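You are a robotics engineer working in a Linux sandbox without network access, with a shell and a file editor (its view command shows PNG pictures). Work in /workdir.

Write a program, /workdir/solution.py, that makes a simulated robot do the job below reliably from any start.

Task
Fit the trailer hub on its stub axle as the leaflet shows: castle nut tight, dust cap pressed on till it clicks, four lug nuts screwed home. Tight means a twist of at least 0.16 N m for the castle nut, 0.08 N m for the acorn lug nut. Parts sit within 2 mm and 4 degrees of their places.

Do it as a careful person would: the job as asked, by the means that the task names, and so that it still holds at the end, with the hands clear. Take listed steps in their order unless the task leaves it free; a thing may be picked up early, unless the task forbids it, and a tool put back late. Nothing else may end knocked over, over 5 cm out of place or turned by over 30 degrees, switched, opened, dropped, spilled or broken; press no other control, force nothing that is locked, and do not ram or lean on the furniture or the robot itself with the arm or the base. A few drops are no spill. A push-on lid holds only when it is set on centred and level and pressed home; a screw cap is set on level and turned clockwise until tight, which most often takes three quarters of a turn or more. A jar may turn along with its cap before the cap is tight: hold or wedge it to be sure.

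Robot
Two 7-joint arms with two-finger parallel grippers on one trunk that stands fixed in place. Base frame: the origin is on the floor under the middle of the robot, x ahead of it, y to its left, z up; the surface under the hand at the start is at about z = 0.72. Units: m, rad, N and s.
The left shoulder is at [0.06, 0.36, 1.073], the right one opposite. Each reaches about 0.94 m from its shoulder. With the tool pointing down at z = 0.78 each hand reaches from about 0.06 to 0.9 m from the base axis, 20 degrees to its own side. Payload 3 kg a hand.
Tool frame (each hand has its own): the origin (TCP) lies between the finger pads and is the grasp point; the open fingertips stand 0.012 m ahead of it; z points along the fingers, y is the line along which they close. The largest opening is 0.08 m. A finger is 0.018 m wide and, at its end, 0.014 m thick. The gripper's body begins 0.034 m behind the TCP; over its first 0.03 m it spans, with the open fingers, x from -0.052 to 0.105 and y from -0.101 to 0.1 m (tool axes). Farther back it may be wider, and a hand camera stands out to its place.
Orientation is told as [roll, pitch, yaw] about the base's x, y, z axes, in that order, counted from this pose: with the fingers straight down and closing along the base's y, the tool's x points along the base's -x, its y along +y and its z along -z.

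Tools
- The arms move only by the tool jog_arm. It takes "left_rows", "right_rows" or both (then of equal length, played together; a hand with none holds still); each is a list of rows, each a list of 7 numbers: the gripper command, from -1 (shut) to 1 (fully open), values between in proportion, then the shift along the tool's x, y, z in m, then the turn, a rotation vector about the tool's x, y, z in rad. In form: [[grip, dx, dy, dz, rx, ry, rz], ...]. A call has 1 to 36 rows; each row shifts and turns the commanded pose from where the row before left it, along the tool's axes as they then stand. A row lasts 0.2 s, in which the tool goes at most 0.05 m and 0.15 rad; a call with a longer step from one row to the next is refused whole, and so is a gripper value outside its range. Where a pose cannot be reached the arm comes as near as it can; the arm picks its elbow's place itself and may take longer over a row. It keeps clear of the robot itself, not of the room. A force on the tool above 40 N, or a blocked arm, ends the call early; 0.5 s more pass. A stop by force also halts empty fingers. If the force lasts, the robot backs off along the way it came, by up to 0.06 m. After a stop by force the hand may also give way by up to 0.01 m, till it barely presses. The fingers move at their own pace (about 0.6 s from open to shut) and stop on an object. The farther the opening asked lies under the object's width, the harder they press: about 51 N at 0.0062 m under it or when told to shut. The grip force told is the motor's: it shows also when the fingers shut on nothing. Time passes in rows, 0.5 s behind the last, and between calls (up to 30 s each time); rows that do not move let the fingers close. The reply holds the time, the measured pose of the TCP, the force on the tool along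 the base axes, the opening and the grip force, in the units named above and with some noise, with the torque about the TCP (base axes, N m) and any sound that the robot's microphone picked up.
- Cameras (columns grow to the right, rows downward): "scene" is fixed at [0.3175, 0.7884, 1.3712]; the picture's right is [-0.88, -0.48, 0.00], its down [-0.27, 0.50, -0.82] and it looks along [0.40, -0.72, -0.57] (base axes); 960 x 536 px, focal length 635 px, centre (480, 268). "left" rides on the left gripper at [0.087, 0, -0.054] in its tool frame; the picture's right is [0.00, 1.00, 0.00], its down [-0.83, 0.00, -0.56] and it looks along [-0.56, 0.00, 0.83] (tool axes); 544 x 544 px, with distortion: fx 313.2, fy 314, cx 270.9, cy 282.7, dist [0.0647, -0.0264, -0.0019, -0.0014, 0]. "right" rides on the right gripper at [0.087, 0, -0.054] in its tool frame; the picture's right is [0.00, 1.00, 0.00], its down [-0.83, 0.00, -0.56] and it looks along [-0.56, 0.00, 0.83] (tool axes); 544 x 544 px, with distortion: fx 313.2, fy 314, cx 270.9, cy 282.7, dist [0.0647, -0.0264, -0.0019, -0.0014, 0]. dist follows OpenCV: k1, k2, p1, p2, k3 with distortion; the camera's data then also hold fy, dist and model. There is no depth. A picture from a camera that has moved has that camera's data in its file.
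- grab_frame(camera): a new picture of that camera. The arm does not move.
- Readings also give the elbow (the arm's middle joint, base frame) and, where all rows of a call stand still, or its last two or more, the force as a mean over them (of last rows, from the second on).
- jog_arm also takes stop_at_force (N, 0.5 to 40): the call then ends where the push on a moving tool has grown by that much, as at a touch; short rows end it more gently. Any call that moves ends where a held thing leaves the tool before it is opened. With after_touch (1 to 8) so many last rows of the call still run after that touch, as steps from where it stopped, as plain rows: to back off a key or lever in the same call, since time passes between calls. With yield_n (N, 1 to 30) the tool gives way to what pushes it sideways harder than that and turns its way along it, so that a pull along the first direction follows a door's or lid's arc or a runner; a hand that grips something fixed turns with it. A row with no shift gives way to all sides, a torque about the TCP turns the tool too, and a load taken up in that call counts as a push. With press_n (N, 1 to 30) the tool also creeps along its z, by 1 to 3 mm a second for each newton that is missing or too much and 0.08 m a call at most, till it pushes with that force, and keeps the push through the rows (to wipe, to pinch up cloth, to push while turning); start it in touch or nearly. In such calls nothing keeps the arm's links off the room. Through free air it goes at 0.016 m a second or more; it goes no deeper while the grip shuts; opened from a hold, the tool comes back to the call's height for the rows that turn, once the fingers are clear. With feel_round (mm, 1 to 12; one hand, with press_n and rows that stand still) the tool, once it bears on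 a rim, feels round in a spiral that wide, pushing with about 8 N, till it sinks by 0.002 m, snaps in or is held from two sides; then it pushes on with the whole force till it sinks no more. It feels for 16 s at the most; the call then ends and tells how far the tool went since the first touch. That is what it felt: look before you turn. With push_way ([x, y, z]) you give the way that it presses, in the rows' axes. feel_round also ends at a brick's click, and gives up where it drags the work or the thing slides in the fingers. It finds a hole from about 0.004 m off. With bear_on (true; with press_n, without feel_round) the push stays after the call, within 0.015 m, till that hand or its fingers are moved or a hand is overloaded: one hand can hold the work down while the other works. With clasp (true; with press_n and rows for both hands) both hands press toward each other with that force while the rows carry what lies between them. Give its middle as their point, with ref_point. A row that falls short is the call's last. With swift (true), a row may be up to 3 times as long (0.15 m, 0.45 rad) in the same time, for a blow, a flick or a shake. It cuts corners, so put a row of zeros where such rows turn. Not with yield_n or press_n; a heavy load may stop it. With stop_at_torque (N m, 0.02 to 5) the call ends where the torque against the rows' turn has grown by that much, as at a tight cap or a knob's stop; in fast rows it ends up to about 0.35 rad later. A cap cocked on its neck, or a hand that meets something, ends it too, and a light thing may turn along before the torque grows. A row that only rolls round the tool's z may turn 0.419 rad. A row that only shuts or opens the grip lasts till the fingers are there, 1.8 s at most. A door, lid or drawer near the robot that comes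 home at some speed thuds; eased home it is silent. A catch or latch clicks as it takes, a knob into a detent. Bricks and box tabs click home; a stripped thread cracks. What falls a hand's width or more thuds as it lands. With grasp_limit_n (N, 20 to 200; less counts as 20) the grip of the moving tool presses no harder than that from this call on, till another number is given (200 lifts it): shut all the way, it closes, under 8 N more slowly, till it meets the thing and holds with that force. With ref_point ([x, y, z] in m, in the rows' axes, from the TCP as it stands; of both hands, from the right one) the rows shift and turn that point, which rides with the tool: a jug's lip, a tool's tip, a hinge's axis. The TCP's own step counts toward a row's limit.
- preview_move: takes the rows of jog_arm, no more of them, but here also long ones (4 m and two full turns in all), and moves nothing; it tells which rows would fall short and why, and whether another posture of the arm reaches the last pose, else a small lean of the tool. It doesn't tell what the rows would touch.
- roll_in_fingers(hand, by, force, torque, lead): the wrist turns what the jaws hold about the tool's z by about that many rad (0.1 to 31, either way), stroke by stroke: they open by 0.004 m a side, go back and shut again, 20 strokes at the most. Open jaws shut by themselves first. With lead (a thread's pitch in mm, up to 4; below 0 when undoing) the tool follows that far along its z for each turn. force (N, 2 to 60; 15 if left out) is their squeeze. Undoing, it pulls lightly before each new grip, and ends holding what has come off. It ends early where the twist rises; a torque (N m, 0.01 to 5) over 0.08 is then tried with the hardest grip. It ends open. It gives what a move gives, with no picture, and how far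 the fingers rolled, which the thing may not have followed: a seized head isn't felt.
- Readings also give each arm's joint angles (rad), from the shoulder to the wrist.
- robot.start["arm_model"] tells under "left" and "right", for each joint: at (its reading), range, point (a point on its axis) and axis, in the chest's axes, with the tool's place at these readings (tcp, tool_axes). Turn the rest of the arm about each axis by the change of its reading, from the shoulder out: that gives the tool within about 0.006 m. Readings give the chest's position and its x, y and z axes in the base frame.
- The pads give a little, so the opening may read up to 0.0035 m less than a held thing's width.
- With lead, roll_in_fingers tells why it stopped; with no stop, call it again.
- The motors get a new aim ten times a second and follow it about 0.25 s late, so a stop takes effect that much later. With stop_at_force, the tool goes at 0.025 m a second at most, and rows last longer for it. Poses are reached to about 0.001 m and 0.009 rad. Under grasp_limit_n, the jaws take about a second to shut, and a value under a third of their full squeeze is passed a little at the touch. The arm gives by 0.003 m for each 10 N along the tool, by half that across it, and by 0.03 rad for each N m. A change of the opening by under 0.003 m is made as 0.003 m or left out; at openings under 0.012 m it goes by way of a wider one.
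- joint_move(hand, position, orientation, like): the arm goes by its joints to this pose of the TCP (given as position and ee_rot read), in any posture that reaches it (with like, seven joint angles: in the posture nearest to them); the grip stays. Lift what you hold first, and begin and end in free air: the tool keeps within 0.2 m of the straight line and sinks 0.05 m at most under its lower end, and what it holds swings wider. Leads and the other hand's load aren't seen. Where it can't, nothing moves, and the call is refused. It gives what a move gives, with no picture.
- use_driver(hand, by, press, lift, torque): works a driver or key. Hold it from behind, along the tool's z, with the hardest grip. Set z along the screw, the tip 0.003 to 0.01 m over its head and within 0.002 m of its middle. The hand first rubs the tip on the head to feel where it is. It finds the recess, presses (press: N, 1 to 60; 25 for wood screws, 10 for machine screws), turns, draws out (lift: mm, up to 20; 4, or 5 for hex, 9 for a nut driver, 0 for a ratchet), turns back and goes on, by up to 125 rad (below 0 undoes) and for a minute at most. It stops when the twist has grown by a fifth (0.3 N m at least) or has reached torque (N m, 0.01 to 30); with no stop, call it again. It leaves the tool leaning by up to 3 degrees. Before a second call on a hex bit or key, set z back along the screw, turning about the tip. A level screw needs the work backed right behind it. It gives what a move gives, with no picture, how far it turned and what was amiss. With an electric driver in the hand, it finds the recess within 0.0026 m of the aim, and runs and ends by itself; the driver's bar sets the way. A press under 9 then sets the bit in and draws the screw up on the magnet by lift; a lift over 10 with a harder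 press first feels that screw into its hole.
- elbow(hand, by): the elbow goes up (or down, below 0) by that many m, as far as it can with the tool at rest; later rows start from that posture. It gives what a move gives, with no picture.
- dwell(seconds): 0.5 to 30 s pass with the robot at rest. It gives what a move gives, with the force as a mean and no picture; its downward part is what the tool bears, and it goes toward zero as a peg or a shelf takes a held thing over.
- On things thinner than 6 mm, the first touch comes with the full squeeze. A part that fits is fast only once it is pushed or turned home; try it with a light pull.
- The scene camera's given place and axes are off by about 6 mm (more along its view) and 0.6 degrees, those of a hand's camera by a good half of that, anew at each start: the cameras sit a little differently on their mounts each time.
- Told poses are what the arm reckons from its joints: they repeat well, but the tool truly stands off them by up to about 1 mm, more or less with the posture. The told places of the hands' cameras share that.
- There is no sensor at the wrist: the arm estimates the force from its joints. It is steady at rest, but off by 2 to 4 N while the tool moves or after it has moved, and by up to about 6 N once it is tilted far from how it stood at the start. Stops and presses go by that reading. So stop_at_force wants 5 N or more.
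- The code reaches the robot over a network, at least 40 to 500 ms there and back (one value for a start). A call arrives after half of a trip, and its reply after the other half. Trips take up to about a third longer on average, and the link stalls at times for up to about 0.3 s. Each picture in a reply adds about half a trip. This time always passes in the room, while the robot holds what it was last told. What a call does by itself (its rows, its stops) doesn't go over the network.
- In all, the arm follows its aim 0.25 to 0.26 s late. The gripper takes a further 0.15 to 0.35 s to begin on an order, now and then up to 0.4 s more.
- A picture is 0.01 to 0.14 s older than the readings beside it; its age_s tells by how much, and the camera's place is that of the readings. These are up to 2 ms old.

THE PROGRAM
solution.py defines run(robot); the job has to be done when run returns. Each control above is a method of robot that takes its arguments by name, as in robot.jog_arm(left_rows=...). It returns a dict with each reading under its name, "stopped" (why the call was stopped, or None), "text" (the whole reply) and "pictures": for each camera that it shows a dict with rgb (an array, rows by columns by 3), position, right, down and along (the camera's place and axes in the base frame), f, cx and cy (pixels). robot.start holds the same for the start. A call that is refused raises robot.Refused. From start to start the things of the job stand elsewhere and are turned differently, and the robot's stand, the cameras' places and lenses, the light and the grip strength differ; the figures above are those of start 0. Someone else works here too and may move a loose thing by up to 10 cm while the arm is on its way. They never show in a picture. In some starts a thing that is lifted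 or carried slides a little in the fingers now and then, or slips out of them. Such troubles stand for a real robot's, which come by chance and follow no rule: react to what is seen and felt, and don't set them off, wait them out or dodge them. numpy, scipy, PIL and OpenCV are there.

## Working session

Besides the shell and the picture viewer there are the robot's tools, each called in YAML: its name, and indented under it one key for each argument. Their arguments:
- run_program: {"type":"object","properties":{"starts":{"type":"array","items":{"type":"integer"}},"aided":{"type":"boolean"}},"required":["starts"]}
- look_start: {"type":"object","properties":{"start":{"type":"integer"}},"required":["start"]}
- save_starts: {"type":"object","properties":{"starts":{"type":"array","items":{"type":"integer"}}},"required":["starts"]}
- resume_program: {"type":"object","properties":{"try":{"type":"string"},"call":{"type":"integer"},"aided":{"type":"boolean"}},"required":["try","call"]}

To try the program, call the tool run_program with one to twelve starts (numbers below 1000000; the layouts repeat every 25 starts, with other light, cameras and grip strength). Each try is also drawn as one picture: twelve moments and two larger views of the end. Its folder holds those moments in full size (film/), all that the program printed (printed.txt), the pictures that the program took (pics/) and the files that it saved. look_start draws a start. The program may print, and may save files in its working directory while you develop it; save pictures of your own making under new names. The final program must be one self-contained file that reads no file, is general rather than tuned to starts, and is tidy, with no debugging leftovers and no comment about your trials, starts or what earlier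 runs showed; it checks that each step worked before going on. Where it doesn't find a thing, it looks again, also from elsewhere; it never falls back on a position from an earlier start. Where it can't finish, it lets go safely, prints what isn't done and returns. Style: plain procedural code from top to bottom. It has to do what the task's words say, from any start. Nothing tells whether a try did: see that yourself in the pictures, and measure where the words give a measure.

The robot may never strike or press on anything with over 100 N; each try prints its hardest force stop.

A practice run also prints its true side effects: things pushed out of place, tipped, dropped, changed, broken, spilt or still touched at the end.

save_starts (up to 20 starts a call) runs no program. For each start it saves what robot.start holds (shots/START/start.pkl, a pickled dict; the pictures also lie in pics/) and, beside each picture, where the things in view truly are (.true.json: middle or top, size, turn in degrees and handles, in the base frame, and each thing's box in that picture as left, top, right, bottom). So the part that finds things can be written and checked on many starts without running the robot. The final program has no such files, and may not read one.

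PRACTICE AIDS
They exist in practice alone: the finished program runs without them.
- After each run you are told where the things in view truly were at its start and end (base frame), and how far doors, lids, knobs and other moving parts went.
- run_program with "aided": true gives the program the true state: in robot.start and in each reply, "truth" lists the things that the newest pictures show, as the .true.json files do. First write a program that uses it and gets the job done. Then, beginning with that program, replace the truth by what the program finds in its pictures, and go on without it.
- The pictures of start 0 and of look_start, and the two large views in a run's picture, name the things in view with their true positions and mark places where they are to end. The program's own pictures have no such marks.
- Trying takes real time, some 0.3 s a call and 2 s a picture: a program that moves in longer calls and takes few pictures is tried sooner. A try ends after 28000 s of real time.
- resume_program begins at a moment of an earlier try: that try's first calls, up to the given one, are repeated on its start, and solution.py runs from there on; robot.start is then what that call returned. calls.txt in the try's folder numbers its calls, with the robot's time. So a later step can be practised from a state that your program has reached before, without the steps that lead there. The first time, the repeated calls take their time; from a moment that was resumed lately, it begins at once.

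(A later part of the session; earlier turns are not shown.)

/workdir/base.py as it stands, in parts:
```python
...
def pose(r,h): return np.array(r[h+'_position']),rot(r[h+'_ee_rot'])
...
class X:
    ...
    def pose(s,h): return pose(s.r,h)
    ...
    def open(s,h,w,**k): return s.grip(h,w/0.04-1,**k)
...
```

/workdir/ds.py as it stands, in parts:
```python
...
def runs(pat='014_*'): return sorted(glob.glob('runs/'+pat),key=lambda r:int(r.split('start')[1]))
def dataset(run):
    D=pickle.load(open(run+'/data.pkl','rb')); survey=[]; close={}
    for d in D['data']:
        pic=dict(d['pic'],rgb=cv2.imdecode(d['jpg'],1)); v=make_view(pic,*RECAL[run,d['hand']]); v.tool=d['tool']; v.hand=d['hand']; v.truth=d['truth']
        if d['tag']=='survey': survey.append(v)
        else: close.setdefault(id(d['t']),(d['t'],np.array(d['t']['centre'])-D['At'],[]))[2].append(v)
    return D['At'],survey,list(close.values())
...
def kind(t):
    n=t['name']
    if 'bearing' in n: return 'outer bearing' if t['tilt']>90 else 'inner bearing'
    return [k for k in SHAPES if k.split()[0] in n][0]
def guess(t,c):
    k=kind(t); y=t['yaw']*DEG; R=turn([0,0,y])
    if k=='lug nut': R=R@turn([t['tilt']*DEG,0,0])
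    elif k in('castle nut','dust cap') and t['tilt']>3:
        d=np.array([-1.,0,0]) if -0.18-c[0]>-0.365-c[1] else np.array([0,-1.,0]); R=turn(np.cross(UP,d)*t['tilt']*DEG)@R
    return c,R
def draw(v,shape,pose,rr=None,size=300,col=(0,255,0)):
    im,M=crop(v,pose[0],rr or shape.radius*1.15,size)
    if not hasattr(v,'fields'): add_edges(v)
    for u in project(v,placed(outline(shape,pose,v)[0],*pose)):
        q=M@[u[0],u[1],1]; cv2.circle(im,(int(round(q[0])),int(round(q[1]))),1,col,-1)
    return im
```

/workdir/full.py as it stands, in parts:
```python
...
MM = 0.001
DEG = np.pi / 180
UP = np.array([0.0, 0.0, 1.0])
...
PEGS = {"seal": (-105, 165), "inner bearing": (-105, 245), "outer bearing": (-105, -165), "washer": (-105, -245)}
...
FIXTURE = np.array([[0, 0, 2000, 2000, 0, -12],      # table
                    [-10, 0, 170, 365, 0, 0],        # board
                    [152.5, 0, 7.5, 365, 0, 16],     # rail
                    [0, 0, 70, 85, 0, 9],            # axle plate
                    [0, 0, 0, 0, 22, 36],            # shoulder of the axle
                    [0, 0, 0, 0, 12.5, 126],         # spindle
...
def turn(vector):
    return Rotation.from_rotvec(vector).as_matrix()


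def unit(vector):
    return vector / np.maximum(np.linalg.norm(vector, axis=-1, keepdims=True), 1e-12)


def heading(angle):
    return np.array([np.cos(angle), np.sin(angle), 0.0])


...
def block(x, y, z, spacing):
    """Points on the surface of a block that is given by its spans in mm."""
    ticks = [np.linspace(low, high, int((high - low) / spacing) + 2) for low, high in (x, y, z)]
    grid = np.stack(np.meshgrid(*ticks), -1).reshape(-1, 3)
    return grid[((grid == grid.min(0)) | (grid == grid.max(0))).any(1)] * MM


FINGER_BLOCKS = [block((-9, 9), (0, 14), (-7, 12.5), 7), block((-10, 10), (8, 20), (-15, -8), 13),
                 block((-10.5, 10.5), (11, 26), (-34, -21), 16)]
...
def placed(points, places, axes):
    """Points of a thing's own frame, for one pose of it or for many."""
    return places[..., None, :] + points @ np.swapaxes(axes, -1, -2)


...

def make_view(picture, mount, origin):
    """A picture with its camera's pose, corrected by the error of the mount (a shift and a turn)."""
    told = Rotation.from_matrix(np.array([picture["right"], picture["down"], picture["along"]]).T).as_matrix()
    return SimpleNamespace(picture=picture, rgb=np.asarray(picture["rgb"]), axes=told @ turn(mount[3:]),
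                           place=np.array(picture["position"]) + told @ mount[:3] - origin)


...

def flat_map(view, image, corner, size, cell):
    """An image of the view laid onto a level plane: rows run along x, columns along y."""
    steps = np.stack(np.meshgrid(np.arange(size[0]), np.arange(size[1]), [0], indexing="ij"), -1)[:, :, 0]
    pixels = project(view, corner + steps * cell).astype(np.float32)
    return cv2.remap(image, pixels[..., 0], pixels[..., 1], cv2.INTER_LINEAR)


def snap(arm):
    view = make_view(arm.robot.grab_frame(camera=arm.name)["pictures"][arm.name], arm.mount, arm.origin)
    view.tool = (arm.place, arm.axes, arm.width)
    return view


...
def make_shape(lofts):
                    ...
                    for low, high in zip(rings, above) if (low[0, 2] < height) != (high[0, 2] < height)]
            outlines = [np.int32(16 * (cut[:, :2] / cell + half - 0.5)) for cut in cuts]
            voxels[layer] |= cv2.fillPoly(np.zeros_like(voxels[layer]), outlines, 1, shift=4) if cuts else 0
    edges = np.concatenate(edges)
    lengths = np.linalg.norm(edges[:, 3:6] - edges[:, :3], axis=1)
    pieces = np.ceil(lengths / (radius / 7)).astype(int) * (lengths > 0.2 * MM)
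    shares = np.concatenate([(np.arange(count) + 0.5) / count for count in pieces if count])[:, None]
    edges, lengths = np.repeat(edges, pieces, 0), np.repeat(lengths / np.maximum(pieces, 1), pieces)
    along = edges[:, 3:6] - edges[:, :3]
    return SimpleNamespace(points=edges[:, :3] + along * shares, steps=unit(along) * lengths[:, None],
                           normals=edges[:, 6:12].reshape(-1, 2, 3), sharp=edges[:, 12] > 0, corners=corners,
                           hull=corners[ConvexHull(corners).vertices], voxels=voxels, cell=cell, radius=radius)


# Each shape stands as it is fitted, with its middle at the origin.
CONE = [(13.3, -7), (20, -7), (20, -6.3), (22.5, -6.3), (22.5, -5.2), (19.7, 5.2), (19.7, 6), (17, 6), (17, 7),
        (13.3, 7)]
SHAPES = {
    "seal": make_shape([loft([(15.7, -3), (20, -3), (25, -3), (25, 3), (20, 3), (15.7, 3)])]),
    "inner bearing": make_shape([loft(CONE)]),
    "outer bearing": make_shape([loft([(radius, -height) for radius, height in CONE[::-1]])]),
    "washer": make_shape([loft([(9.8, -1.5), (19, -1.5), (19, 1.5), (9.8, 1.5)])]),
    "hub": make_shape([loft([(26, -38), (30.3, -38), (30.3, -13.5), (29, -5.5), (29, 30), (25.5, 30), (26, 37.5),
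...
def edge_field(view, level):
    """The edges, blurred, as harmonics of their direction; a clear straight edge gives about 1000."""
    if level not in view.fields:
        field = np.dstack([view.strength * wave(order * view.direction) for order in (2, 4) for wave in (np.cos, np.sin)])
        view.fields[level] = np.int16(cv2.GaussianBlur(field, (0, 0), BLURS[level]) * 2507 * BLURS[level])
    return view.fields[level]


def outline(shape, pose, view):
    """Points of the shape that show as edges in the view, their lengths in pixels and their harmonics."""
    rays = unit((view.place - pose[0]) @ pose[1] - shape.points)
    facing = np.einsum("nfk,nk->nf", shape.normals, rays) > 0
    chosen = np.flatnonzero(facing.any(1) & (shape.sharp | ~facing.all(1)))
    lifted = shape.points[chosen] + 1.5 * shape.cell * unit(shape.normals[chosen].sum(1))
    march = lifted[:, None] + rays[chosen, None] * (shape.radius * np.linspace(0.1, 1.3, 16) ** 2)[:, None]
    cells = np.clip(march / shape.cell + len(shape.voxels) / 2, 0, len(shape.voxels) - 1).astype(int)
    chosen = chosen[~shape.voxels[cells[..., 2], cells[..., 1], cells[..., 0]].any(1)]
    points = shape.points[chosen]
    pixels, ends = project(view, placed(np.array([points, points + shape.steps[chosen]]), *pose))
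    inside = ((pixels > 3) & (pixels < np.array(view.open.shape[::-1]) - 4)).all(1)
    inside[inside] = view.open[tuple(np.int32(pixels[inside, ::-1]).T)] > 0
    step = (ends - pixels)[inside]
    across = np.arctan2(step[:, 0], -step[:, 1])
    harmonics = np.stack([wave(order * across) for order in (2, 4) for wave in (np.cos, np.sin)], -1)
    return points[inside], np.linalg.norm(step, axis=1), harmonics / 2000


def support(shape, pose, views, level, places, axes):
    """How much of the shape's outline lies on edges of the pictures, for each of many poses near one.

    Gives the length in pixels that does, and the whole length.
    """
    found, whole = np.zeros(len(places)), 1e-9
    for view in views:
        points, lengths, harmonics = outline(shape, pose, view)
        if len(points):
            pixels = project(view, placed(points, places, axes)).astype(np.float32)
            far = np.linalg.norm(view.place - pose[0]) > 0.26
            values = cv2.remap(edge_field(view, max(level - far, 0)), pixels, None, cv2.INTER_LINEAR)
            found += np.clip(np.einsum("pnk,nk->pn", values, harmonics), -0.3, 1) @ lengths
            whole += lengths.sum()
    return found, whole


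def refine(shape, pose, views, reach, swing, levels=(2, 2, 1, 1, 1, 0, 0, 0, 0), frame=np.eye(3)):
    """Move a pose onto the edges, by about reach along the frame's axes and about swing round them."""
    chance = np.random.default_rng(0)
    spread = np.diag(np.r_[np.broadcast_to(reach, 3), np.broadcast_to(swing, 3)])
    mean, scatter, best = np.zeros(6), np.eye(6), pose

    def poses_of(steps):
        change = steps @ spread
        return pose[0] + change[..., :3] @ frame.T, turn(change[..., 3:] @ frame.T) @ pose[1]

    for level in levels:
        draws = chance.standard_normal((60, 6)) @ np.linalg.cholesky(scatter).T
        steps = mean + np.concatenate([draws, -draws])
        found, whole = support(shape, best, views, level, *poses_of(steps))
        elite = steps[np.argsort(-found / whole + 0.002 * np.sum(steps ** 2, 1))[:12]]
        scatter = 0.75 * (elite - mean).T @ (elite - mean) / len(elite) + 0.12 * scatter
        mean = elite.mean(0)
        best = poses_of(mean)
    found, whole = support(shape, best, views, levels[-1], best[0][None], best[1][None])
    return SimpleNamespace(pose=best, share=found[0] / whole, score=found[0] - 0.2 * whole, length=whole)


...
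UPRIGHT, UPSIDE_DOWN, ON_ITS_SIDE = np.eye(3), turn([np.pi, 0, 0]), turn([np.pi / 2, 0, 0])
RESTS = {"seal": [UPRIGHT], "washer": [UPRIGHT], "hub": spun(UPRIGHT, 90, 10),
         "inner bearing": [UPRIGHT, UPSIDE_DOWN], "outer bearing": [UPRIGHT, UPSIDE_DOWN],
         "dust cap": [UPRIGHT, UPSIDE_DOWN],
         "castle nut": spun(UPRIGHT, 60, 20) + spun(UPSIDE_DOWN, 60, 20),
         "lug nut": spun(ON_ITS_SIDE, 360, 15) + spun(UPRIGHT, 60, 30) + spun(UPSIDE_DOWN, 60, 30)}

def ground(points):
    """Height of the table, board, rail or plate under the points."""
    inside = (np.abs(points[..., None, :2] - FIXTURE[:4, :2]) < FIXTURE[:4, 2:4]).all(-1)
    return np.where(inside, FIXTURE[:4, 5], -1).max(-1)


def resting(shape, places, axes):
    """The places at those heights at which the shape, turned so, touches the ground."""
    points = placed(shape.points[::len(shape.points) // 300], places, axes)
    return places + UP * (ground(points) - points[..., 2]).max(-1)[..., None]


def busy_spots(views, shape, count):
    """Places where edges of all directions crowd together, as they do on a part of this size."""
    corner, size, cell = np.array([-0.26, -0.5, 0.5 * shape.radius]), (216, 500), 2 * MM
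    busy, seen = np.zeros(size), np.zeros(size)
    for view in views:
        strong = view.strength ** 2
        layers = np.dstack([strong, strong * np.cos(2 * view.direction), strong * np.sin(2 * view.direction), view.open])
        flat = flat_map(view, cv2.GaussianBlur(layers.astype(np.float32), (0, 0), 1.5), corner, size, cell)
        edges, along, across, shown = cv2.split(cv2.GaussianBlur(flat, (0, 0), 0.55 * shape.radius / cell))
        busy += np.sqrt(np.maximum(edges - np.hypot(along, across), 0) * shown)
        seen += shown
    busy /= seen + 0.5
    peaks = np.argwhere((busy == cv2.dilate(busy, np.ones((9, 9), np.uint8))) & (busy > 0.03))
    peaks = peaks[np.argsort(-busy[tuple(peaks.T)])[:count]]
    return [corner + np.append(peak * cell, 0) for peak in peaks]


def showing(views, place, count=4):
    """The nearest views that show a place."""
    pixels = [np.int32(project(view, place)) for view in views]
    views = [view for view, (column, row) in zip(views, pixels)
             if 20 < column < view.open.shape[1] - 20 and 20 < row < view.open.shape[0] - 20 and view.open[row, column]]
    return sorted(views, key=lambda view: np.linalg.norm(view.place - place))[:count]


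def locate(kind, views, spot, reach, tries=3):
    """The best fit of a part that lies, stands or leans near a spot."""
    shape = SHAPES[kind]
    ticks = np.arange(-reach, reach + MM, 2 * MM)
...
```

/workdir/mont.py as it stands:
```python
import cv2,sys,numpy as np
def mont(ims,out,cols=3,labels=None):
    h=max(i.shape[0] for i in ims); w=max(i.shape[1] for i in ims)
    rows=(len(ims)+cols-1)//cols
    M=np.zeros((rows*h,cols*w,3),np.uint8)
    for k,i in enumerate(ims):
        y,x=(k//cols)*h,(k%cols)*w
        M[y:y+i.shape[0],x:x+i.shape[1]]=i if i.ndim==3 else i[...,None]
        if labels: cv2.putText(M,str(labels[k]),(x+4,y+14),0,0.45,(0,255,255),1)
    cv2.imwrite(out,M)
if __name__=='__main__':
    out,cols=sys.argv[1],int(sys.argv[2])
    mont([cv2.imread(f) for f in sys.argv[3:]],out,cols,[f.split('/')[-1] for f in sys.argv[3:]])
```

```bash
cd /workdir && python - <<'E'
s=open('src/d_camera.py').read()
i=s.index('def make_view'); j=s.index('def flat_map')
s=s[:i]+'''def straightened(picture):
    """A picture of a hand's camera with its lens's distortion taken out."""
    lens = np.array([[picture["f"], 0, picture["cx"]], [0, picture["fy"], picture["cy"]], [0, 0, 1]])
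    rgb, bend = np.ascontiguousarray(picture["rgb"]), np.array(picture["dist"], float)
    maps = cv2.initUndistortRectifyMap(lens, bend, None, lens, rgb.shape[1::-1], cv2.CV_32FC1)
    filled = cv2.remap(np.ones(rgb.shape[:2], np.uint8), *maps, cv2.INTER_NEAREST)
    return dict(picture, rgb=cv2.remap(rgb, *maps, cv2.INTER_CUBIC), lens=lens, filled=filled)


def make_view(picture, mount, origin):
    """A picture with its camera's pose, corrected by the error of the mount (a shift and a turn)."""
    told = Rotation.from_matrix(np.array([picture["right"], picture["down"], picture["along"]]).T).as_matrix()
    return SimpleNamespace(picture=picture, rgb=picture["rgb"], matrix=told @ turn(mount[3:]) @ picture["lens"].T,
                           place=np.array(picture["position"]) + told @ mount[:3] - origin)


def project(view, points):
    """Pixel columns and rows of points; those behind the camera land far outside the picture."""
    rays = (points - view.place) @ view.matrix
    return rays[..., :2] / np.maximum(rays[..., 2:], 1e-4)


'''+s[j:]
s=s.replace('''    view = make_view(arm.robot.grab_frame(camera=arm.name)["pictures"][arm.name], arm.mount, arm.origin)
''','''    picture = straightened(arm.robot.grab_frame(camera=arm.name)["pictures"][arm.name])
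    view = make_view(picture, arm.mount, arm.origin)
''')
open('src/d_camera.py','w').write(s)
s=open('ds.py').read()
s=s.replace("pic=dict(d['pic'],rgb=cv2.imdecode(d['jpg'],1))","pic=straightened(dict(d['pic'],rgb=cv2.imdecode(d['jpg'],1)))")
open('ds.py','w').write(s)
E
cat > src/f_fit.py <<'E'


# ---------------------------------------------------------------- fitting shapes to pictures

BLURS = (0.8, 1.7, 3.4)
CHANCE_SHARE = 0.15


def add_edges(view):
    """Give a view its thin edges, each with a strength and a direction, and the mask of what can be seen."""
    brightness = float(np.median(view.rgb[136:408, 136:408].max(2)))
    image = np.sqrt((cv2.GaussianBlur(view.rgb.astype(np.float32), (0, 0), 0.9) + 8) / (brightness + 8))
    slope_x, slope_y = (cv2.Sobel(image, cv2.CV_32F, *order, scale=1 / 8) for order in ((1, 0), (0, 1)))
    xx, yy, xy = ((a * b).mean(2) for a, b in ((slope_x, slope_x), (slope_y, slope_y), (slope_x, slope_y)))
    view.direction = 0.5 * np.arctan2(2 * xy, xx - yy)
    slope = np.sqrt(np.hypot(xx - yy, 2 * xy))
    rows, columns = np.indices(slope.shape, dtype=np.float32)
    sides = [cv2.remap(slope, columns + way * np.cos(view.direction), rows + way * np.sin(view.direction),
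                       cv2.INTER_LINEAR, borderMode=cv2.BORDER_REPLICATE) for way in (-1, 1)]
    view.strength = (slope >= np.maximum(*sides)) * slope ** 2 / (slope ** 2 + 0.014 ** 2)
    view.open = cv2.erode(view.picture["filled"], np.ones((9, 9), np.uint8))
    view.open[-20:] = 0
    place, axes, width = view.tool
    for points in FINGER_BLOCKS:
        for side in (1, -1):
            hide(view, placed((points + [0, width / 2, 0]) * [1, side, 1], place, axes))


def hide(view, points):
    """Leave out of a view what lies within the outline of the points."""
    cv2.fillConvexPoly(view.open, cv2.convexHull(np.int32(project(view, points).clip(-2000, 2000))), 0)
    view.fields = {}


def edge_field(view, level):
    """The edges, blurred, as harmonics of their direction; a clear straight edge gives about 1000."""
    if level not in view.fields:
        field = np.dstack([view.strength * view.open * wave(order * view.direction)
                           for order in (2, 4) for wave in (np.cos, np.sin)])
        view.fields[level] = np.int16(cv2.GaussianBlur(field, (0, 0), BLURS[level]) * 2507 * BLURS[level])
    return view.fields[level]


def outline(shape, pose, view, most):
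    """Points of the shape that show as edges in the view, their lengths in pixels and their harmonics."""
    eye = (view.place - pose[0]) @ pose[1]
    facing = shape.normals @ eye > shape.offsets
    chosen = np.flatnonzero(facing.any(0) & (shape.sharp | ~facing.all(0)))
    stride = len(chosen) // most + 1
    chosen = chosen[::stride]
    lifted = shape.points[chosen] + 1.5 * shape.cell * unit(shape.normals[:, chosen].sum(0))
    march = lifted[:, None] + unit(eye - lifted)[:, None] * (shape.radius * np.linspace(0.1, 1.3, 16) ** 2)[:, None]
    cells = np.clip(march / shape.cell + len(shape.voxels) / 2, 0, len(shape.voxels) - 1).astype(int)
    chosen = chosen[~shape.voxels[cells[..., 2], cells[..., 1], cells[..., 0]].any(1)]
    points = shape.points[chosen]
    pixels, ends = project(view, placed(np.array([points, points + shape.steps[chosen]]), *pose))
    step = (ends - pixels).clip(-50, 50)
    across = np.arctan2(step[:, 0], -step[:, 1])
    harmonics = np.stack([wave(order * across) for order in (2, 4) for wave in (np.cos, np.sin)], -1)
    return points, np.float32(stride * np.linalg.norm(step, axis=1)), np.float32(harmonics / 2000)


def support(shape, pose, views, level, places, axes, most=1000):
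    """For many poses near one: how many pixels of the shape's outline lie on edges, and how many can be seen."""
    found, whole = np.zeros(len(places)), np.ones(len(places))
    for view in views:
        points, lengths, harmonics = outline(shape, pose, view, most)
        rays = (np.float32(view.matrix.T @ axes) @ np.float32(points.T)
                + np.float32((places - view.place) @ view.matrix)[..., None])
        pixels = [rays[:, 0] / np.maximum(rays[:, 2], 1e-4), rays[:, 1] / np.maximum(rays[:, 2], 1e-4)]
        far = np.linalg.norm(view.place - pose[0]) > 6 * shape.radius + 0.13
        values = cv2.remap(edge_field(view, max(level - far, 0)), *pixels, cv2.INTER_LINEAR)
        found += np.clip(np.einsum("pnk,nk->pn", np.float32(values), harmonics), -0.3, 1) @ lengths
        whole += cv2.remap(view.open, *pixels, cv2.INTER_NEAREST) @ lengths
    return found, whole


def refine(shape, pose, views, reach, swing, levels=(2, 2, 1, 1, 1, 0, 0, 0, 0), frame=np.eye(3)):
    """Move a pose onto the edges, by about reach along the frame's axes and about swing round them."""
    chance = np.random.default_rng(0)
    spread = np.diag(np.r_[np.broadcast_to(reach, 3), np.broadcast_to(swing, 3)])
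    mean, scatter, best = np.zeros(6), np.eye(6), pose

    def poses_of(steps):
        change = steps @ spread
        return pose[0] + change[..., :3] @ frame.T, turn(change[..., 3:] @ frame.T) @ pose[1]

    for level in levels:
        draws = chance.standard_normal((60, 6)) @ np.linalg.cholesky(scatter).T
        steps = mean + np.concatenate([draws, -draws])
        found, whole = support(shape, best, views, level, *poses_of(steps))
        merit = (found - CHANCE_SHARE * whole) / whole.mean() - 0.002 * np.sum(steps ** 2, 1)
        elite = steps[np.argsort(-merit)[:12]]
        scatter = 0.75 * (elite - mean).T @ (elite - mean) / len(elite) + 0.12 * scatter
        mean = elite.mean(0)
        best = poses_of(mean)
    (found,), (whole,) = support(shape, best, views, levels[-1], best[0][None], best[1][None])
    return SimpleNamespace(pose=best, share=found / whole, score=found - CHANCE_SHARE * whole)
E
python - <<'E'
s=open('/workdir/src/e_shapes.py').read()
i=s.index('    along = edges[:, 3:6]'); j=s.index('# Each shape stands')
s=s[:i]+'''    along = edges[:, 3:6] - edges[:, :3]
    points, normals = edges[:, :3] + along * shares, np.array([edges[:, 6:9], edges[:, 9:12]])
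    return SimpleNamespace(points=points, steps=unit(along) * lengths[:, None], sharp=edges[:, 12] > 0,
                           normals=normals, offsets=np.sum(normals * points, -1), voxels=voxels, cell=cell,
                           hull=corners[ConvexHull(corners).vertices], radius=radius)


'''+s[j:]
open('/workdir/src/e_shapes.py','w').write(s)
s=open('/workdir/src/g_find.py').read()
i=s.index('def ground')
s=s[:i]+'''def ground(points):
    """Height of the table, board, rail or plate under the points."""
    height = np.full(points.shape[:-1], FIXTURE[0, 5])
    for middle_x, middle_y, half_x, half_y, _, top in FIXTURE[1:4]:
        height[(np.abs(points[..., 0] - middle_x) < half_x) & (np.abs(points[..., 1] - middle_y) < half_y)] = top
    return height


def resting(shape, places, axes):
    """The places at those heights at which the shape, turned so, touches the ground."""
    points = placed(shape.hull[::len(shape.hull) // 50 + 1], places, axes)
    return places + UP * (ground(points) - points[..., 2]).max(-1)[..., None]


def showing(views, place, count=4):
    """The nearest views that show a place."""
    pixels = [np.int32(project(view, place)) for view in views]
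    views = [view for view, (column, row) in zip(views, pixels)
             if 20 < column < view.open.shape[1] - 20 and 20 < row < view.open.shape[0] - 20 and view.open[row, column]]
    return sorted(views, key=lambda view: np.linalg.norm(view.place - place))[:count]


def guesses(kind, views, middle, reach):
    """Rough poses of a part that lies, stands or leans within reach of a place, with their scores; best first."""
    shape = SHAPES[kind]
    ticks = np.arange(-reach, reach + MM, 3 * MM)
    places = middle + np.stack(np.meshgrid(ticks, ticks, [0]), -1).reshape(-1, 3)
    compass = np.array([heading(angle * DEG) for angle in range(0, 360, 90)])
    downhill = compass[ground(middle + compass * (shape.radius + reach)) < ground(middle - compass * (shape.radius + reach))]
    found = []
    for rest in RESTS[kind]:
        level = resting(shape, places, rest)
        choices = [(level, rest)]
        for axes in (turn(np.cross(UP, way) * angle * DEG) @ rest for way in downhill for angle in (18, 36)):
            leaning = resting(shape, places, axes)
            choices.append((leaning[leaning[:, 2] < level[:, 2] + MM], axes))
        for spots, axes in choices:
            if len(spots):
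                edges, whole = support(shape, (spots.mean(0), axes), views, 2, spots, axes, 130)
                scores = edges - CHANCE_SHARE * whole
                found.append((scores.max(), (spots[scores.argmax()], axes)))
    return sorted(found, key=lambda guess: -guess[0])


def locate(kind, views, middle, reach, tries=4):
    """The best fit of a part within reach of a place."""
    fits = [refine(SHAPES[kind], pose, views, 1.5 * MM, 6 * DEG) for _, pose in guesses(kind, views, middle, reach)[:tries]]
    return max(fits, key=lambda fit: fit.score)
'''
open('/workdir/src/g_find.py','w').write(s)
E
cat src/*.py > full.py
cat > t13.py <<'E'
from ds import *
import time,sys
for run in runs()[int(sys.argv[1])::2]:
    At,S,C=dataset(run); t0=time.time(); out=[]
    for t,c,V in C:
        k=kind(t)
        if k not in('hub','castle nut','dust cap','lug nut') or not V: continue
        for v in V: add_edges(v)
        f=locate(k,V,c*[1,1,0]+[0.004,-0.003,0],12*MM); g=guess(t,c)
        ang=np.degrees(np.arccos(np.clip(f.pose[1][:,2]@g[1][:,2],-1,1)))
        ff=refine(SHAPES[k],(f.pose[0]+(f.pose[1][:,2]*-2*MM if k=='lug nut' else 0),f.pose[1]@UPSIDE_DOWN),V,1.5*MM,4*DEG)
        out.append('%s %.1f %.0f° %.2f %.0f/%.0f'%(k[:3],np.linalg.norm(f.pose[0]-c)*1000,ang,f.share,f.score,ff.score))
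    print(run[14:],' | '.join(out),'%.1f'%(time.time()-t0))
E
export OMP_NUM_THREADS=1 OPENBLAS_NUM_THREADS=1; python t13.py 0 & python t13.py 1; wait
```

```text
2 hub 0.7 0° 0.45 2267/100 | lug 1.8 146° 0.26 175/252 | lug 0.4 2° 0.31 264/198 | cas 1.5 0° 0.31 321/151 | lug 1.3 1° 0.17 38/25 | dus 0.9 0° 0.48 1198/248 | lug 0.9 2° 0.32 271/186 2.9
4 hub 0.5 0° 0.38 1702/-129 | lug 0.6 0° 0.29 230/169 | dus 0.5 0° 0.49 1188/266 | lug 1.2 1° 0.28 208/147 | cas 0.7 0° 0.44 593/408 | lug 0.9 1° 0.33 287/202 | lug 1.4 2° 0.27 195/89 3.0
10 hub 0.5 0° 0.47 2266/-52 | lug 6.8 178° 0.15 -3/-42 | lug 0.5 1° 0.36 328/227 | lug 0.6 2° 0.33 294/243 | lug 0.4 0° 0.29 184/159 | cas 0.1 0° 0.38 490/290 | dus 0.5 0° 0.59 1579/349 3.0
15 hub 0.4 1° 0.48 2587/215 | lug 0.4 1° 0.30 249/185 | dus 0.5 0° 0.53 1469/228 | lug 0.3 1° 0.33 290/237 | lug 0.3 1° 0.32 288/214 | lug 0.4 1° 0.35 312/247 | cas 1.1 8° 0.31 358/163 2.2
19 hub 0.3 0° 0.42 2044/-4 | lug 0.5 1° 0.30 238/176 | cas 0.3 1° 0.37 453/214 | lug 0.4 0° 0.38 369/255 | lug 0.4 1° 0.36 351/224 | dus 0.6 0° 0.56 1378/448 | lug 1.0 3° 0.32 273/165 2.4
22 hub 0.2 0° 0.46 2343/19 | lug 0.3 1° 0.28 192/151 | lug 0.1 1° 0.38 387/298 | lug 0.7 2° 0.33 269/247 | cas 0.2 0° 0.42 537/389 | dus 0.5 0° 0.56 1692/268 | lug 1.0 1° 0.31 261/168 2.8
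1 hub 0.9 0° 0.50 2406/179 | lug 0.5 179° 0.37 333/224 | lug 0.6 1° 0.37 346/274 | lug 0.8 0° 0.33 278/265 | lug 0.7 1° 0.36 364/227 | dus 0.6 0° 0.55 1526/217 | cas 1.6 19° 0.26 249/214 3.4
3 hub 0.4 0° 0.48 2619/62 | lug 0.3 0° 0.39 429/291 | cas 0.4 1° 0.34 437/98 | lug 0.5 1° 0.33 306/251 | lug 0.7 0° 0.28 163/142 | dus 0.9 0° 0.51 1239/354 | lug 0.6 2° 0.37 359/281 3.5
8 hub 0.2 0° 0.42 2127/-80 | lug 1.0 1° 0.33 306/242 | dus 0.5 1° 0.55 1457/367 | lug 0.8 2° 0.38 367/326 | cas 0.6 0° 0.36 384/249 | lug 0.7 1° 0.40 413/309 | lug 0.7 179° 0.38 394/247 2.5
13 hub 0.5 0° 0.42 1945/-64 | lug 0.8 2° 0.29 213/184 | lug 0.5 2° 0.31 215/130 | dus 0.6 0° 0.51 1379/269 | lug 0.6 1° 0.36 324/296 | cas 0.5 0° 0.38 505/288 | lug 0.6 9° 0.36 336/265 2.2
18 hub 0.5 0° 0.44 2249/-11 | lug 1.0 1° 0.38 364/274 | lug 0.3 1° 0.36 325/253 | lug 0.8 1° 0.27 163/113 | lug 0.7 2° 0.28 207/89 | dus 0.4 0° 0.50 1159/294 | cas 0.5 0° 0.42 579/238 2.3
21 hub 0.4 0° 0.45 2261/34 | lug 1.2 2° 0.31 221/173 | lug 1.0 2° 0.30 247/160 | dus 0.8 0° 0.50 1272/298 | lug 1.0 1° 0.35 319/269 | lug 2.9 178° 0.30 239/226 | cas 0.5 1° 0.30 329/133 2.7
```

```bash
cd /workdir && cat > t14.py <<'E'
from ds import *
from mont import mont
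ims=[]
for r,i in((2,1),(2,4),(10,1),(1,1),(1,6),(8,6),(21,5),(15,6)):
    At,S,C=dataset('runs/014_start%d'%r); C=[x for x in C if kind(x[0]) in('hub','castle nut','dust cap','lug nut') and x[2]]
    t,c,V=C[i]; k=kind(t)
    for v in V: add_edges(v)
    f=locate(k,V,c*[1,1,0]+[0.004,-0.003,0],12*MM); print(r,i,c*1000,t['yaw'],t['tilt'],f.pose[1][:,2])
    for v in V: ims.append(draw(v,SHAPES[k],f.pose,rr=0.024,size=280))
mont(ims,'v/a.png',6)
E
sed -i 's/outline(shape,pose,v)\[0\]/outline(shape,pose,v,1000)[0]/' ds.py; python t14.py
```

```text
2 1 [-191.  104.    1.] -130.0 115 [ 0.21 -0.91  0.37]
2 4 [ -85. -312.   10.] -68.0 90 [-0.93 -0.36  0.02]
10 1 [-13. 212.  10.] -51.0 90 [ 0.76  0.65 -0.03]
1 1 [-205.   -2.   -2.] -164.0 90 [ 0.27 -0.96  0.01]
1 6 [-187. -368.    2.] -49.0 28 [-0.3  -0.28  0.91]
8 6 [  80. -393.   -2.] -74.0 90 [0.96 0.29 0.  ]
21 5 [-169. -379.    2.] -157.0 65 [ 0.38 -0.83 -0.4 ]
15 6 [-156. -383.    1.] 103.0 24 [-0.14 -0.37  0.92]
```

View /workdir/v/a.png

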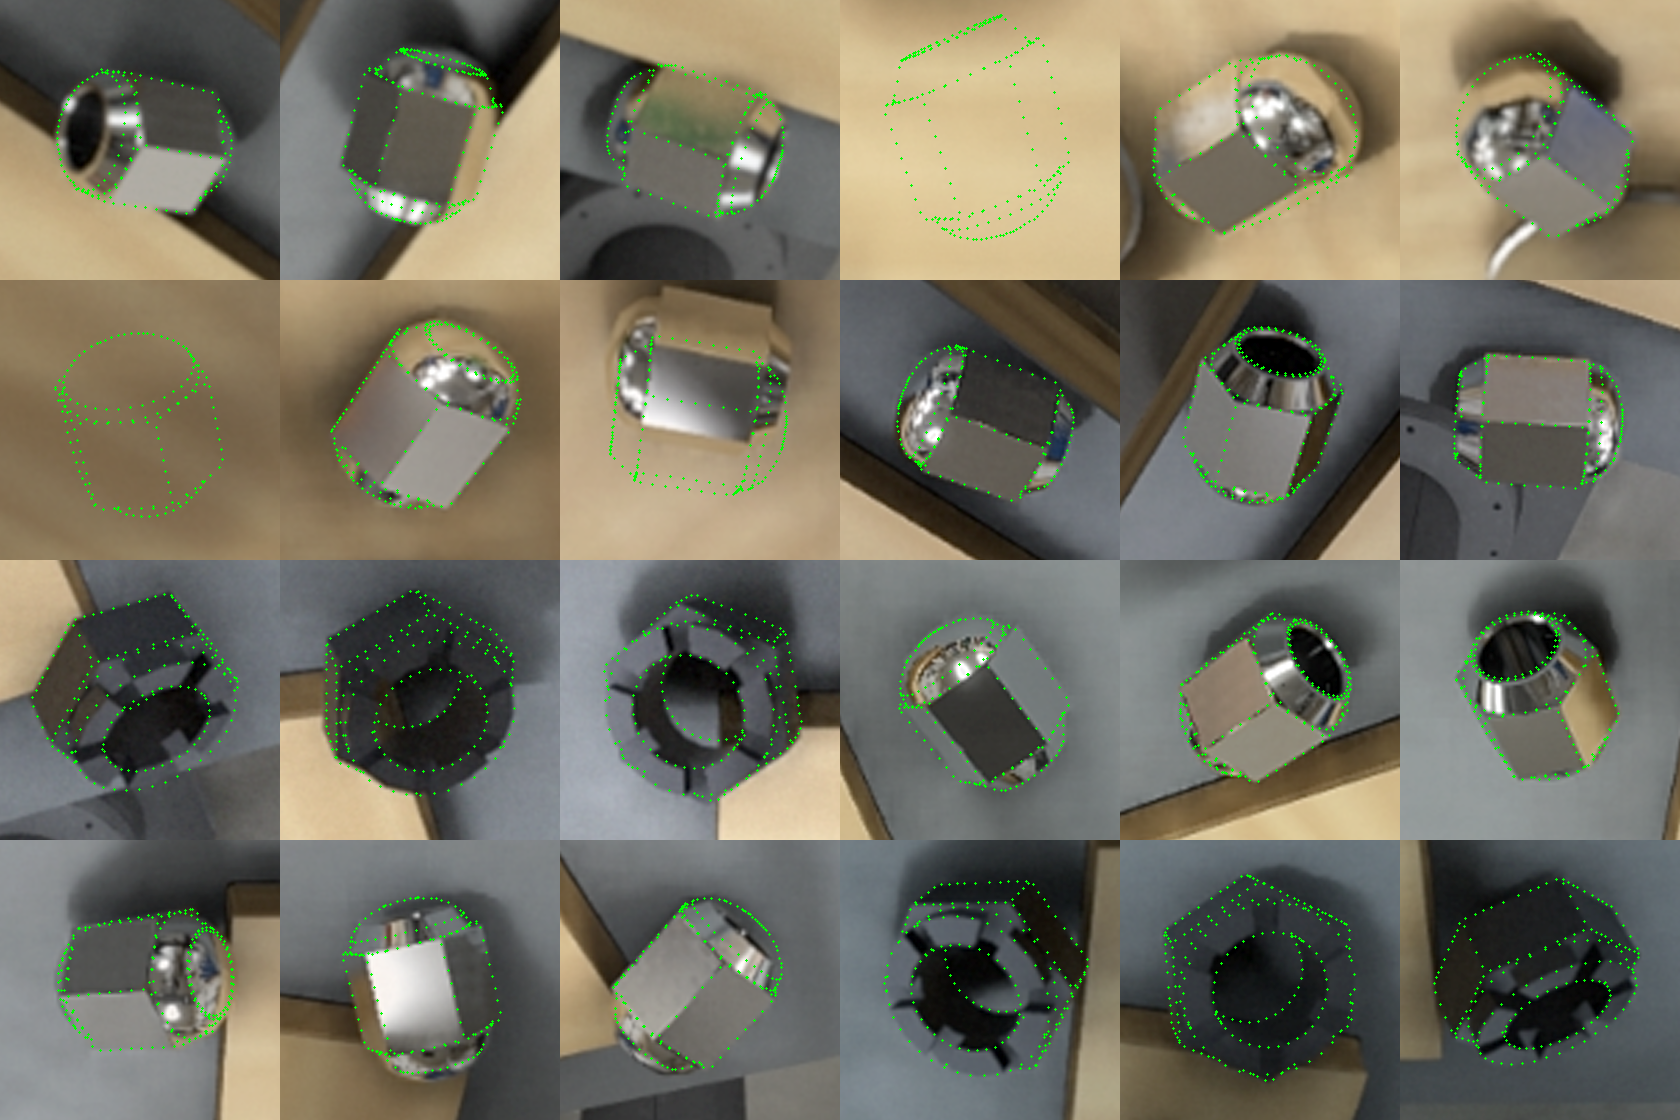

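```bash
cd /workdir && python - <<'E'
s=open('src/f_fit.py').read()
s=s.replace('''    brightness = float(np.median(view.rgb[136:408, 136:408].max(2)))
    image = np.sqrt((cv2.GaussianBlur(view.rgb.astype(np.float32), (0, 0), 0.9) + 8) / (brightness + 8))
''','''    brightness = float(np.median(view.rgb[136:408, 136:408].max(2)))
    image = np.sqrt((cv2.GaussianBlur(view.rgb.astype(np.float32), (0, 0), 0.9) + 8) / (brightness + 8))
    view.light = image.max(2) ** 2
''')
open('src/f_fit.py','w').write(s)
s=open('src/g_find.py').read()
i=s.index('def locate')
s=s[:i]+'''def bore_darkness(pose, views):
    """Positive where the open end of a lug nut shows as dark as it should, negative where it shows bright."""
    mouth = placed(block((-3.5, 3.5), (-3.5, 3.5), (-14, -14), 2), *pose)
    total = 0.0
    for view in showing(views, mouth.mean(0)):
        facing = unit(pose[0] - view.place) @ pose[1][:, 2] - 0.15
        light = cv2.remap(view.light, np.float32(project(view, mouth))[None], None, cv2.INTER_LINEAR)
        total += max(facing, 0) * max(0.45 - light.mean(), -0.45)
    return total


def best_fit(kind, views, poses):
    """Refine rough poses and keep the best. A lug nut is tried both ways round."""
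    fits = [refine(SHAPES[kind], pose, views, 1.5 * MM, 6 * DEG) for pose in poses]
    if kind == "lug nut":
        place, axes = max(fits, key=lambda fit: fit.score).pose
        fits.append(refine(SHAPES[kind], (place - 2 * MM * axes[:, 2], axes @ UPSIDE_DOWN), views, MM, 4 * DEG))
        return max(fits, key=lambda fit: fit.score + 500 * bore_darkness(fit.pose, views))
    return max(fits, key=lambda fit: fit.score)


def locate(kind, views, middle, reach):
    """The best fit of a part within reach of a place."""
    return best_fit(kind, views, [pose for _, pose in guesses(kind, views, middle, reach)[:5]])


def is_plain(views, place):
    """Whether the views show nothing but bare wood, table or straight edges within 4 cm of a place."""
    for view in views:
        column, row = np.int32(project(view, place))
        half = int(40 * MM * view.picture["f"] / np.linalg.norm(view.place - place))
        window = np.s_[max(row - half, 0):row + half, max(column - half, 0):column + half]
        strong = view.direction[window][view.strength[window] * view.open[window] > 0.6]
        if len(strong) - abs(np.exp(2j * strong).sum()) > half:
            return False
    return True


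def scan(kind, views, tiles, count):
    """The best fits of a kind of part on the tiles, which are 6 cm wide."""
    found = []
    for tile in tiles:
        near = showing(views, tile)
        if not is_plain(near, tile):
            found.append(guesses(kind, near, tile, 30 * MM)[0])
    found.sort(key=lambda guess: -guess[0])
    fits = [best_fit(kind, showing(views, pose[0]), [pose]) for _, pose in found[:count]]
    return sorted(fits, key=lambda fit: -fit.score)
'''
open('src/g_find.py','w').write(s)
E
cat src/*.py > full.py
cat > t15.py <<'E'
from ds import *
import time,sys
TILES=[np.array([x,y,0])*MM for x in range(-210,160,60) for y in range(-450,460,60)]
for run in runs()[int(sys.argv[1])::2]:
    At,S,C=dataset(run); T={}
    for v in S:
        add_edges(v); hide(v,np.array([[x,y,z] for x in(-13,13) for y in(-13,13) for z in(20,126)])*MM)
        for t in v.truth:
            if not any(k in t['name'] for k in('board','stub','leaflet')): T[tuple(t['centre'])]=t
    out=[]; t0=time.time()
    for k,(x,y) in PEGS.items():
        p=np.array([x,y,8])*MM-SHAPES[k].hull[:,2].min()*UP
        f=refine(SHAPES[k],(p,UPRIGHT),showing(S,p),MM,2*DEG); out.append('%.2f'%f.share)
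        for v in S: hide(v,placed(SHAPES[k].hull*1.1,*f.pose))
    for k,n,m in(('hub',3,1),('dust cap',4,1),('castle nut',6,1),('lug nut',12,4)):
        F=scan(k,S,TILES,n); out.append('| '+k[:3]); P=[]
        for f in F:
            if any(np.linalg.norm(f.pose[0]-p)<0.015 for p in P): continue
            P.append(f.pose[0]); c,t=min(T.items(),key=lambda e:np.linalg.norm(e[0]-At-f.pose[0])); d=np.linalg.norm(c-At-f.pose[0])*1000
            if len(P)<=m+1: out.append('%.0f/%.2f%s'%(f.score,f.share,'(%.0f)'%d if kind(t)==k and d<12 else '[%s]'%(kind(t)[:3] if d<25 else '%.0f,%.0f'%tuple(f.pose[0][:2]*1000))))
        for v in S: hide(v,placed(SHAPES[k].hull*1.1,*F[0].pose))
    print(run[14:],*out,'%.0fs'%(time.time()-t0),sum(not is_plain(showing(S,t),t) for t in TILES),flush=True)
E
export OMP_NUM_THREADS=1 OPENBLAS_NUM_THREADS=1; python t15.py 0 & python t15.py 1; wait
```

```text
1 0.61 0.51 0.56 0.63 | hub 2458/0.49(0) 210/0.21[143,-202] | dus 834/0.46(1) 434/0.35[121,-200] | cas 298/0.53[176,-218] 256/0.45[131,-168] | lug 250/0.33(1) 229/0.31(0) 203/0.31(1) 201/0.35[143,-180] 150/0.31[144,-164] 31s 69
2 0.58 0.43 0.47 0.61 | hub 2029/0.44(1) 129/0.19[136,-130] | dus 944/0.49(1) 275/0.29[130,-119] | cas 197/0.37[164,-120] 192/0.40[132,-60] | lug 176/0.28(0) 145/0.28(0) 99/0.25[141,-157] 57/0.23[142,-63] 51/0.23(1) 32s 65
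3 0.63 0.54 0.55 0.61 | hub 2606/0.49(1) 167/0.19[122,225] | dus 727/0.46(1) 179/0.27[128,2] | cas 441/0.37(0) 275/0.43[129,171] | lug 242/0.30(0) 190/0.29(1) 136/0.32[144,-61] 128/0.28[139,332] 124/0.28[140,-115] 34s 62
4 0.55 0.42 0.52 0.62 | hub 1667/0.40(1) 213/0.21[117,68] | dus 875/0.45(1) 411/0.37[130,54] | cas 309/0.50[131,217] 254/0.43[131,243] | lug 158/0.31[143,54] 152/0.28(1) 143/0.29(1) 143/0.26(1) 108/0.27[138,245] 35s 69
8 0.62 0.57 0.55 0.64 | hub 2301/0.48(0) 170/0.20[126,240] | dus 1121/0.55(0) 273/0.33[182,45] | cas 301/0.46[129,202] 194/0.37[129,243] | lug 163/0.28(0) 155/0.28(0) 142/0.28[136,241] 116/0.26(1) 86/0.29[136,341] 30s 67
10 0.64 0.50 0.60 0.64 | hub 1697/0.44(1) 206/0.21[130,52] | dus 632/0.50(1) 318/0.36[120,42] | cas 363/0.53[130,180] 343/0.52[130,-164] | lug 217/0.33(1) 207/0.33(1) 188/0.35[143,32] 180/0.33[142,-164] 99/0.26[143,-72] 36s 71
13 0.62 0.46 0.49 0.58 | hub 1938/0.44(1) 397/0.27[142,204] | dus 925/0.48(1) 330/0.34[131,201] | cas 293/0.50[130,-0] 291/0.46[129,17] | lug 202/0.29(1) 138/0.28[139,241] 133/0.30[138,327] 109/0.28[178,222] 91/0.32[142,-42] 34s 66
15 0.60 0.53 0.53 0.57 | hub 1748/0.45(1) 205/0.20[119,64] | dus 880/0.49(1) 290/0.32[131,58] | cas 314/0.50[166,58] 187/0.38[171,-119] | lug 185/0.29(1) 163/0.27(0) 132/0.29(0) 130/0.31[176,-120] 97/0.28[137,325] 32s 58
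18 0.65 0.56 0.59 0.63 | hub 2282/0.48(0) 232/0.22[137,57] | dus 940/0.44(1) 338/0.34[129,60] | cas 285/0.45[130,174] 269/0.46[130,-72] | lug 221/0.30(1) 122/0.31[138,323] 113/0.26[139,215] 112/0.27[138,258] 107/0.28[180,-170] 32s 66
19 0.63 0.53 0.53 0.60 | hub 2373/0.48(0) 182/0.20[122,212] | dus 469/0.44[160,76] 415/0.35(5) | cas 210/0.39[134,205] 199/0.33[131,-283] | lug 203/0.31(1) 138/0.26(1) 128/0.25(1) 122/0.28[139,242] 120/0.29[138,331] 31s 70
21 0.61 0.47 0.51 0.58 | hub 2466/0.46(1) | dus 1197/0.51(1) 433/0.42[159,28] | cas 200/0.28(0) 171/0.38[173,197] | lug 226/0.33(1) 164/0.28(1) 133/0.30[180,192] 88/0.26[179,61] 72/0.23[156,59] 32s 64
22 0.65 0.54 0.49 0.62 | hub 1804/0.43(0) 362/0.24[96,87] | dus 1407/0.51(0) 499/0.45[159,224] | cas 294/0.46[130,17] 286/0.49[174,205] | lug 206/0.34(1) 160/0.30[145,201] 155/0.30(1) 140/0.25(1) 118/0.29[139,340] 30s 63
```

```bash
cd /workdir && python - <<'E'
s=open('src/f_fit.py').read()
s=s.replace('''        found += np.clip(np.einsum("pnk,nk->pn", np.float32(values), harmonics), -0.3, 1) @ lengths
''','''        on_edges = np.clip(np.einsum("pnk,nk->pn", np.float32(values), harmonics) / 2000, -0.3, 1) * lengths
        found += on_edges.sum(1) - 0.8 * np.linalg.norm(on_edges @ harmonics[:, :2], axis=1)
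''').replace("np.float32(harmonics / 2000)","np.float32(harmonics)").replace("CHANCE_SHARE = 0.15","CHANCE_SHARE = 0.1")
s=s.replace('''    """For many poses near one: how many pixels of the shape's outline lie on edges, and how many can be seen."""''','''    """For many poses near one: how many pixels of the shape's outline lie on edges, and how many can be seen.

    Edges that all run one way count for little: they belong to the board or the rail.
    """''')
open('src/f_fit.py','w').write(s)
E
cat src/*.py > full.py; export OMP_NUM_THREADS=1 OPENBLAS_NUM_THREADS=1; python t15.py 0 & python t15.py 1; wait
```

```text
2 0.48 0.37 0.40 0.55 | hub 2016/0.39(1) -20/0.09[181,-122] | dus 901/0.42(1) -0/0.00[-0,0] | cas 167/0.23(1) 13/0.11[lug] | lug 166/0.22(1) 151/0.23(1) 28/0.15(1) 20/0.12[137,356] 17/0.11[-62,-72] 24s 65
1 0.50 0.45 0.47 0.57 | hub 2466/0.44(0) 1/0.10[173,-232] | dus 843/0.42(1) -0/0.00[-0,0] | cas 10/0.11[lug] -0/0.00[inn] | lug 233/0.29(0) 198/0.25(1) 195/0.23(0) 22/0.12[137,356] -0/0.00[12,3] 25s 66
4 0.48 0.37 0.46 0.55 | hub 1781/0.36(1) -48/0.08[181,-145] | dus 821/0.38(1) -0/0.00[-0,0] | cas 200/0.24(1) 20/0.12[lug] | lug 175/0.24(1) 146/0.24(1) 138/0.22(1) 51/0.16(1) -0/0.00[inn] 26s 63
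3 0.54 0.49 0.47 0.54 | hub 2481/0.42(1) | dus 631/0.37(1) -0/0.00[-0,0] | cas 453/0.32(0) 31/0.13[lug] | lug 210/0.26(1) 201/0.25(1) 201/0.23(0) 119/0.22(0) 1/0.10[167,-95] 25s 62
8 0.52 0.51 0.49 0.56 | hub 2315/0.43(1) -30/0.08[155,127] | dus 1045/0.47(0) -0/0.00[-0,0] | cas 34/0.14(2) 33/0.12[lug] | lug 181/0.24(0) 146/0.22(1) 131/0.23(1) 72/0.19(1) 22/0.13[137,356] 25s 66
10 0.54 0.45 0.50 0.59 | hub 1646/0.38(1) -69/0.08[137,-205] | dus 493/0.37(1) -0/0.00[-0,0] | cas 287/0.26(1) 46/0.13[lug] | lug 212/0.27(1) 180/0.26(1) 134/0.20(0) 108/0.22(1) 42/0.19[139,357] 26s 69
15 0.51 0.48 0.45 0.49 | hub 1671/0.38(1) -87/0.07[176,72] | dus 800/0.41(1) -0/0.00[-0,0] | cas 77/0.22(3) 32/0.13[lug] | lug 148/0.22(1) 148/0.21(0) 117/0.23(1) 36/0.13(1) 28/0.25[102,262] 22s 58
13 0.55 0.42 0.41 0.50 | hub 2128/0.42(1) -94/0.07[141,-126] | dus 854/0.41(1) -0/0.00[-0,0] | cas 269/0.29(1) 21/0.12[128,244] | lug 188/0.23(1) 141/0.22(1) 82/0.20(1) 66/0.16(1) 45/0.16[-170,-358] 27s 69
19 0.54 0.48 0.45 0.54 | hub 2400/0.44(0) -97/0.07[174,-146] | dus 287/0.24(5) -0/0.00[-0,0] | cas 221/0.26(0) 69/0.14[lug] | lug 232/0.28(1) 155/0.23(1) 115/0.19(1) 91/0.18(0) 34/0.15[-170,-358] 24s 69
18 0.54 0.50 0.51 0.58 | hub 2363/0.45(0) -18/0.09[166,-216] | dus 926/0.39(1) -0/0.00[-0,0] | cas 338/0.31(1) -0/0.00[inn] | lug 210/0.24(1) 209/0.24(1) 93/0.18(1) 67/0.17(1) 34/0.14[-170,347] 24s 64
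22 0.57 0.49 0.39 0.57 | hub 1858/0.39(0) -23/0.09[181,-48] | dus 1188/0.41(0) -0/0.00[-0,0] | cas 225/0.26(1) 22/0.11[lug] | lug 211/0.30(1) 148/0.21(1) 148/0.24(1) 74/0.17(1) 6/0.11[-165,-359] 23s 63
21 0.49 0.41 0.42 0.51 | hub 2667/0.44(1) | dus 1066/0.42(1) -0/0.00[-0,0] | cas 189/0.22(0) 24/0.11[lug] | lug 220/0.27(1) 141/0.23(1) 139/0.21(1) 62/0.20(0) 3/0.10[138,357] 26s 64
```

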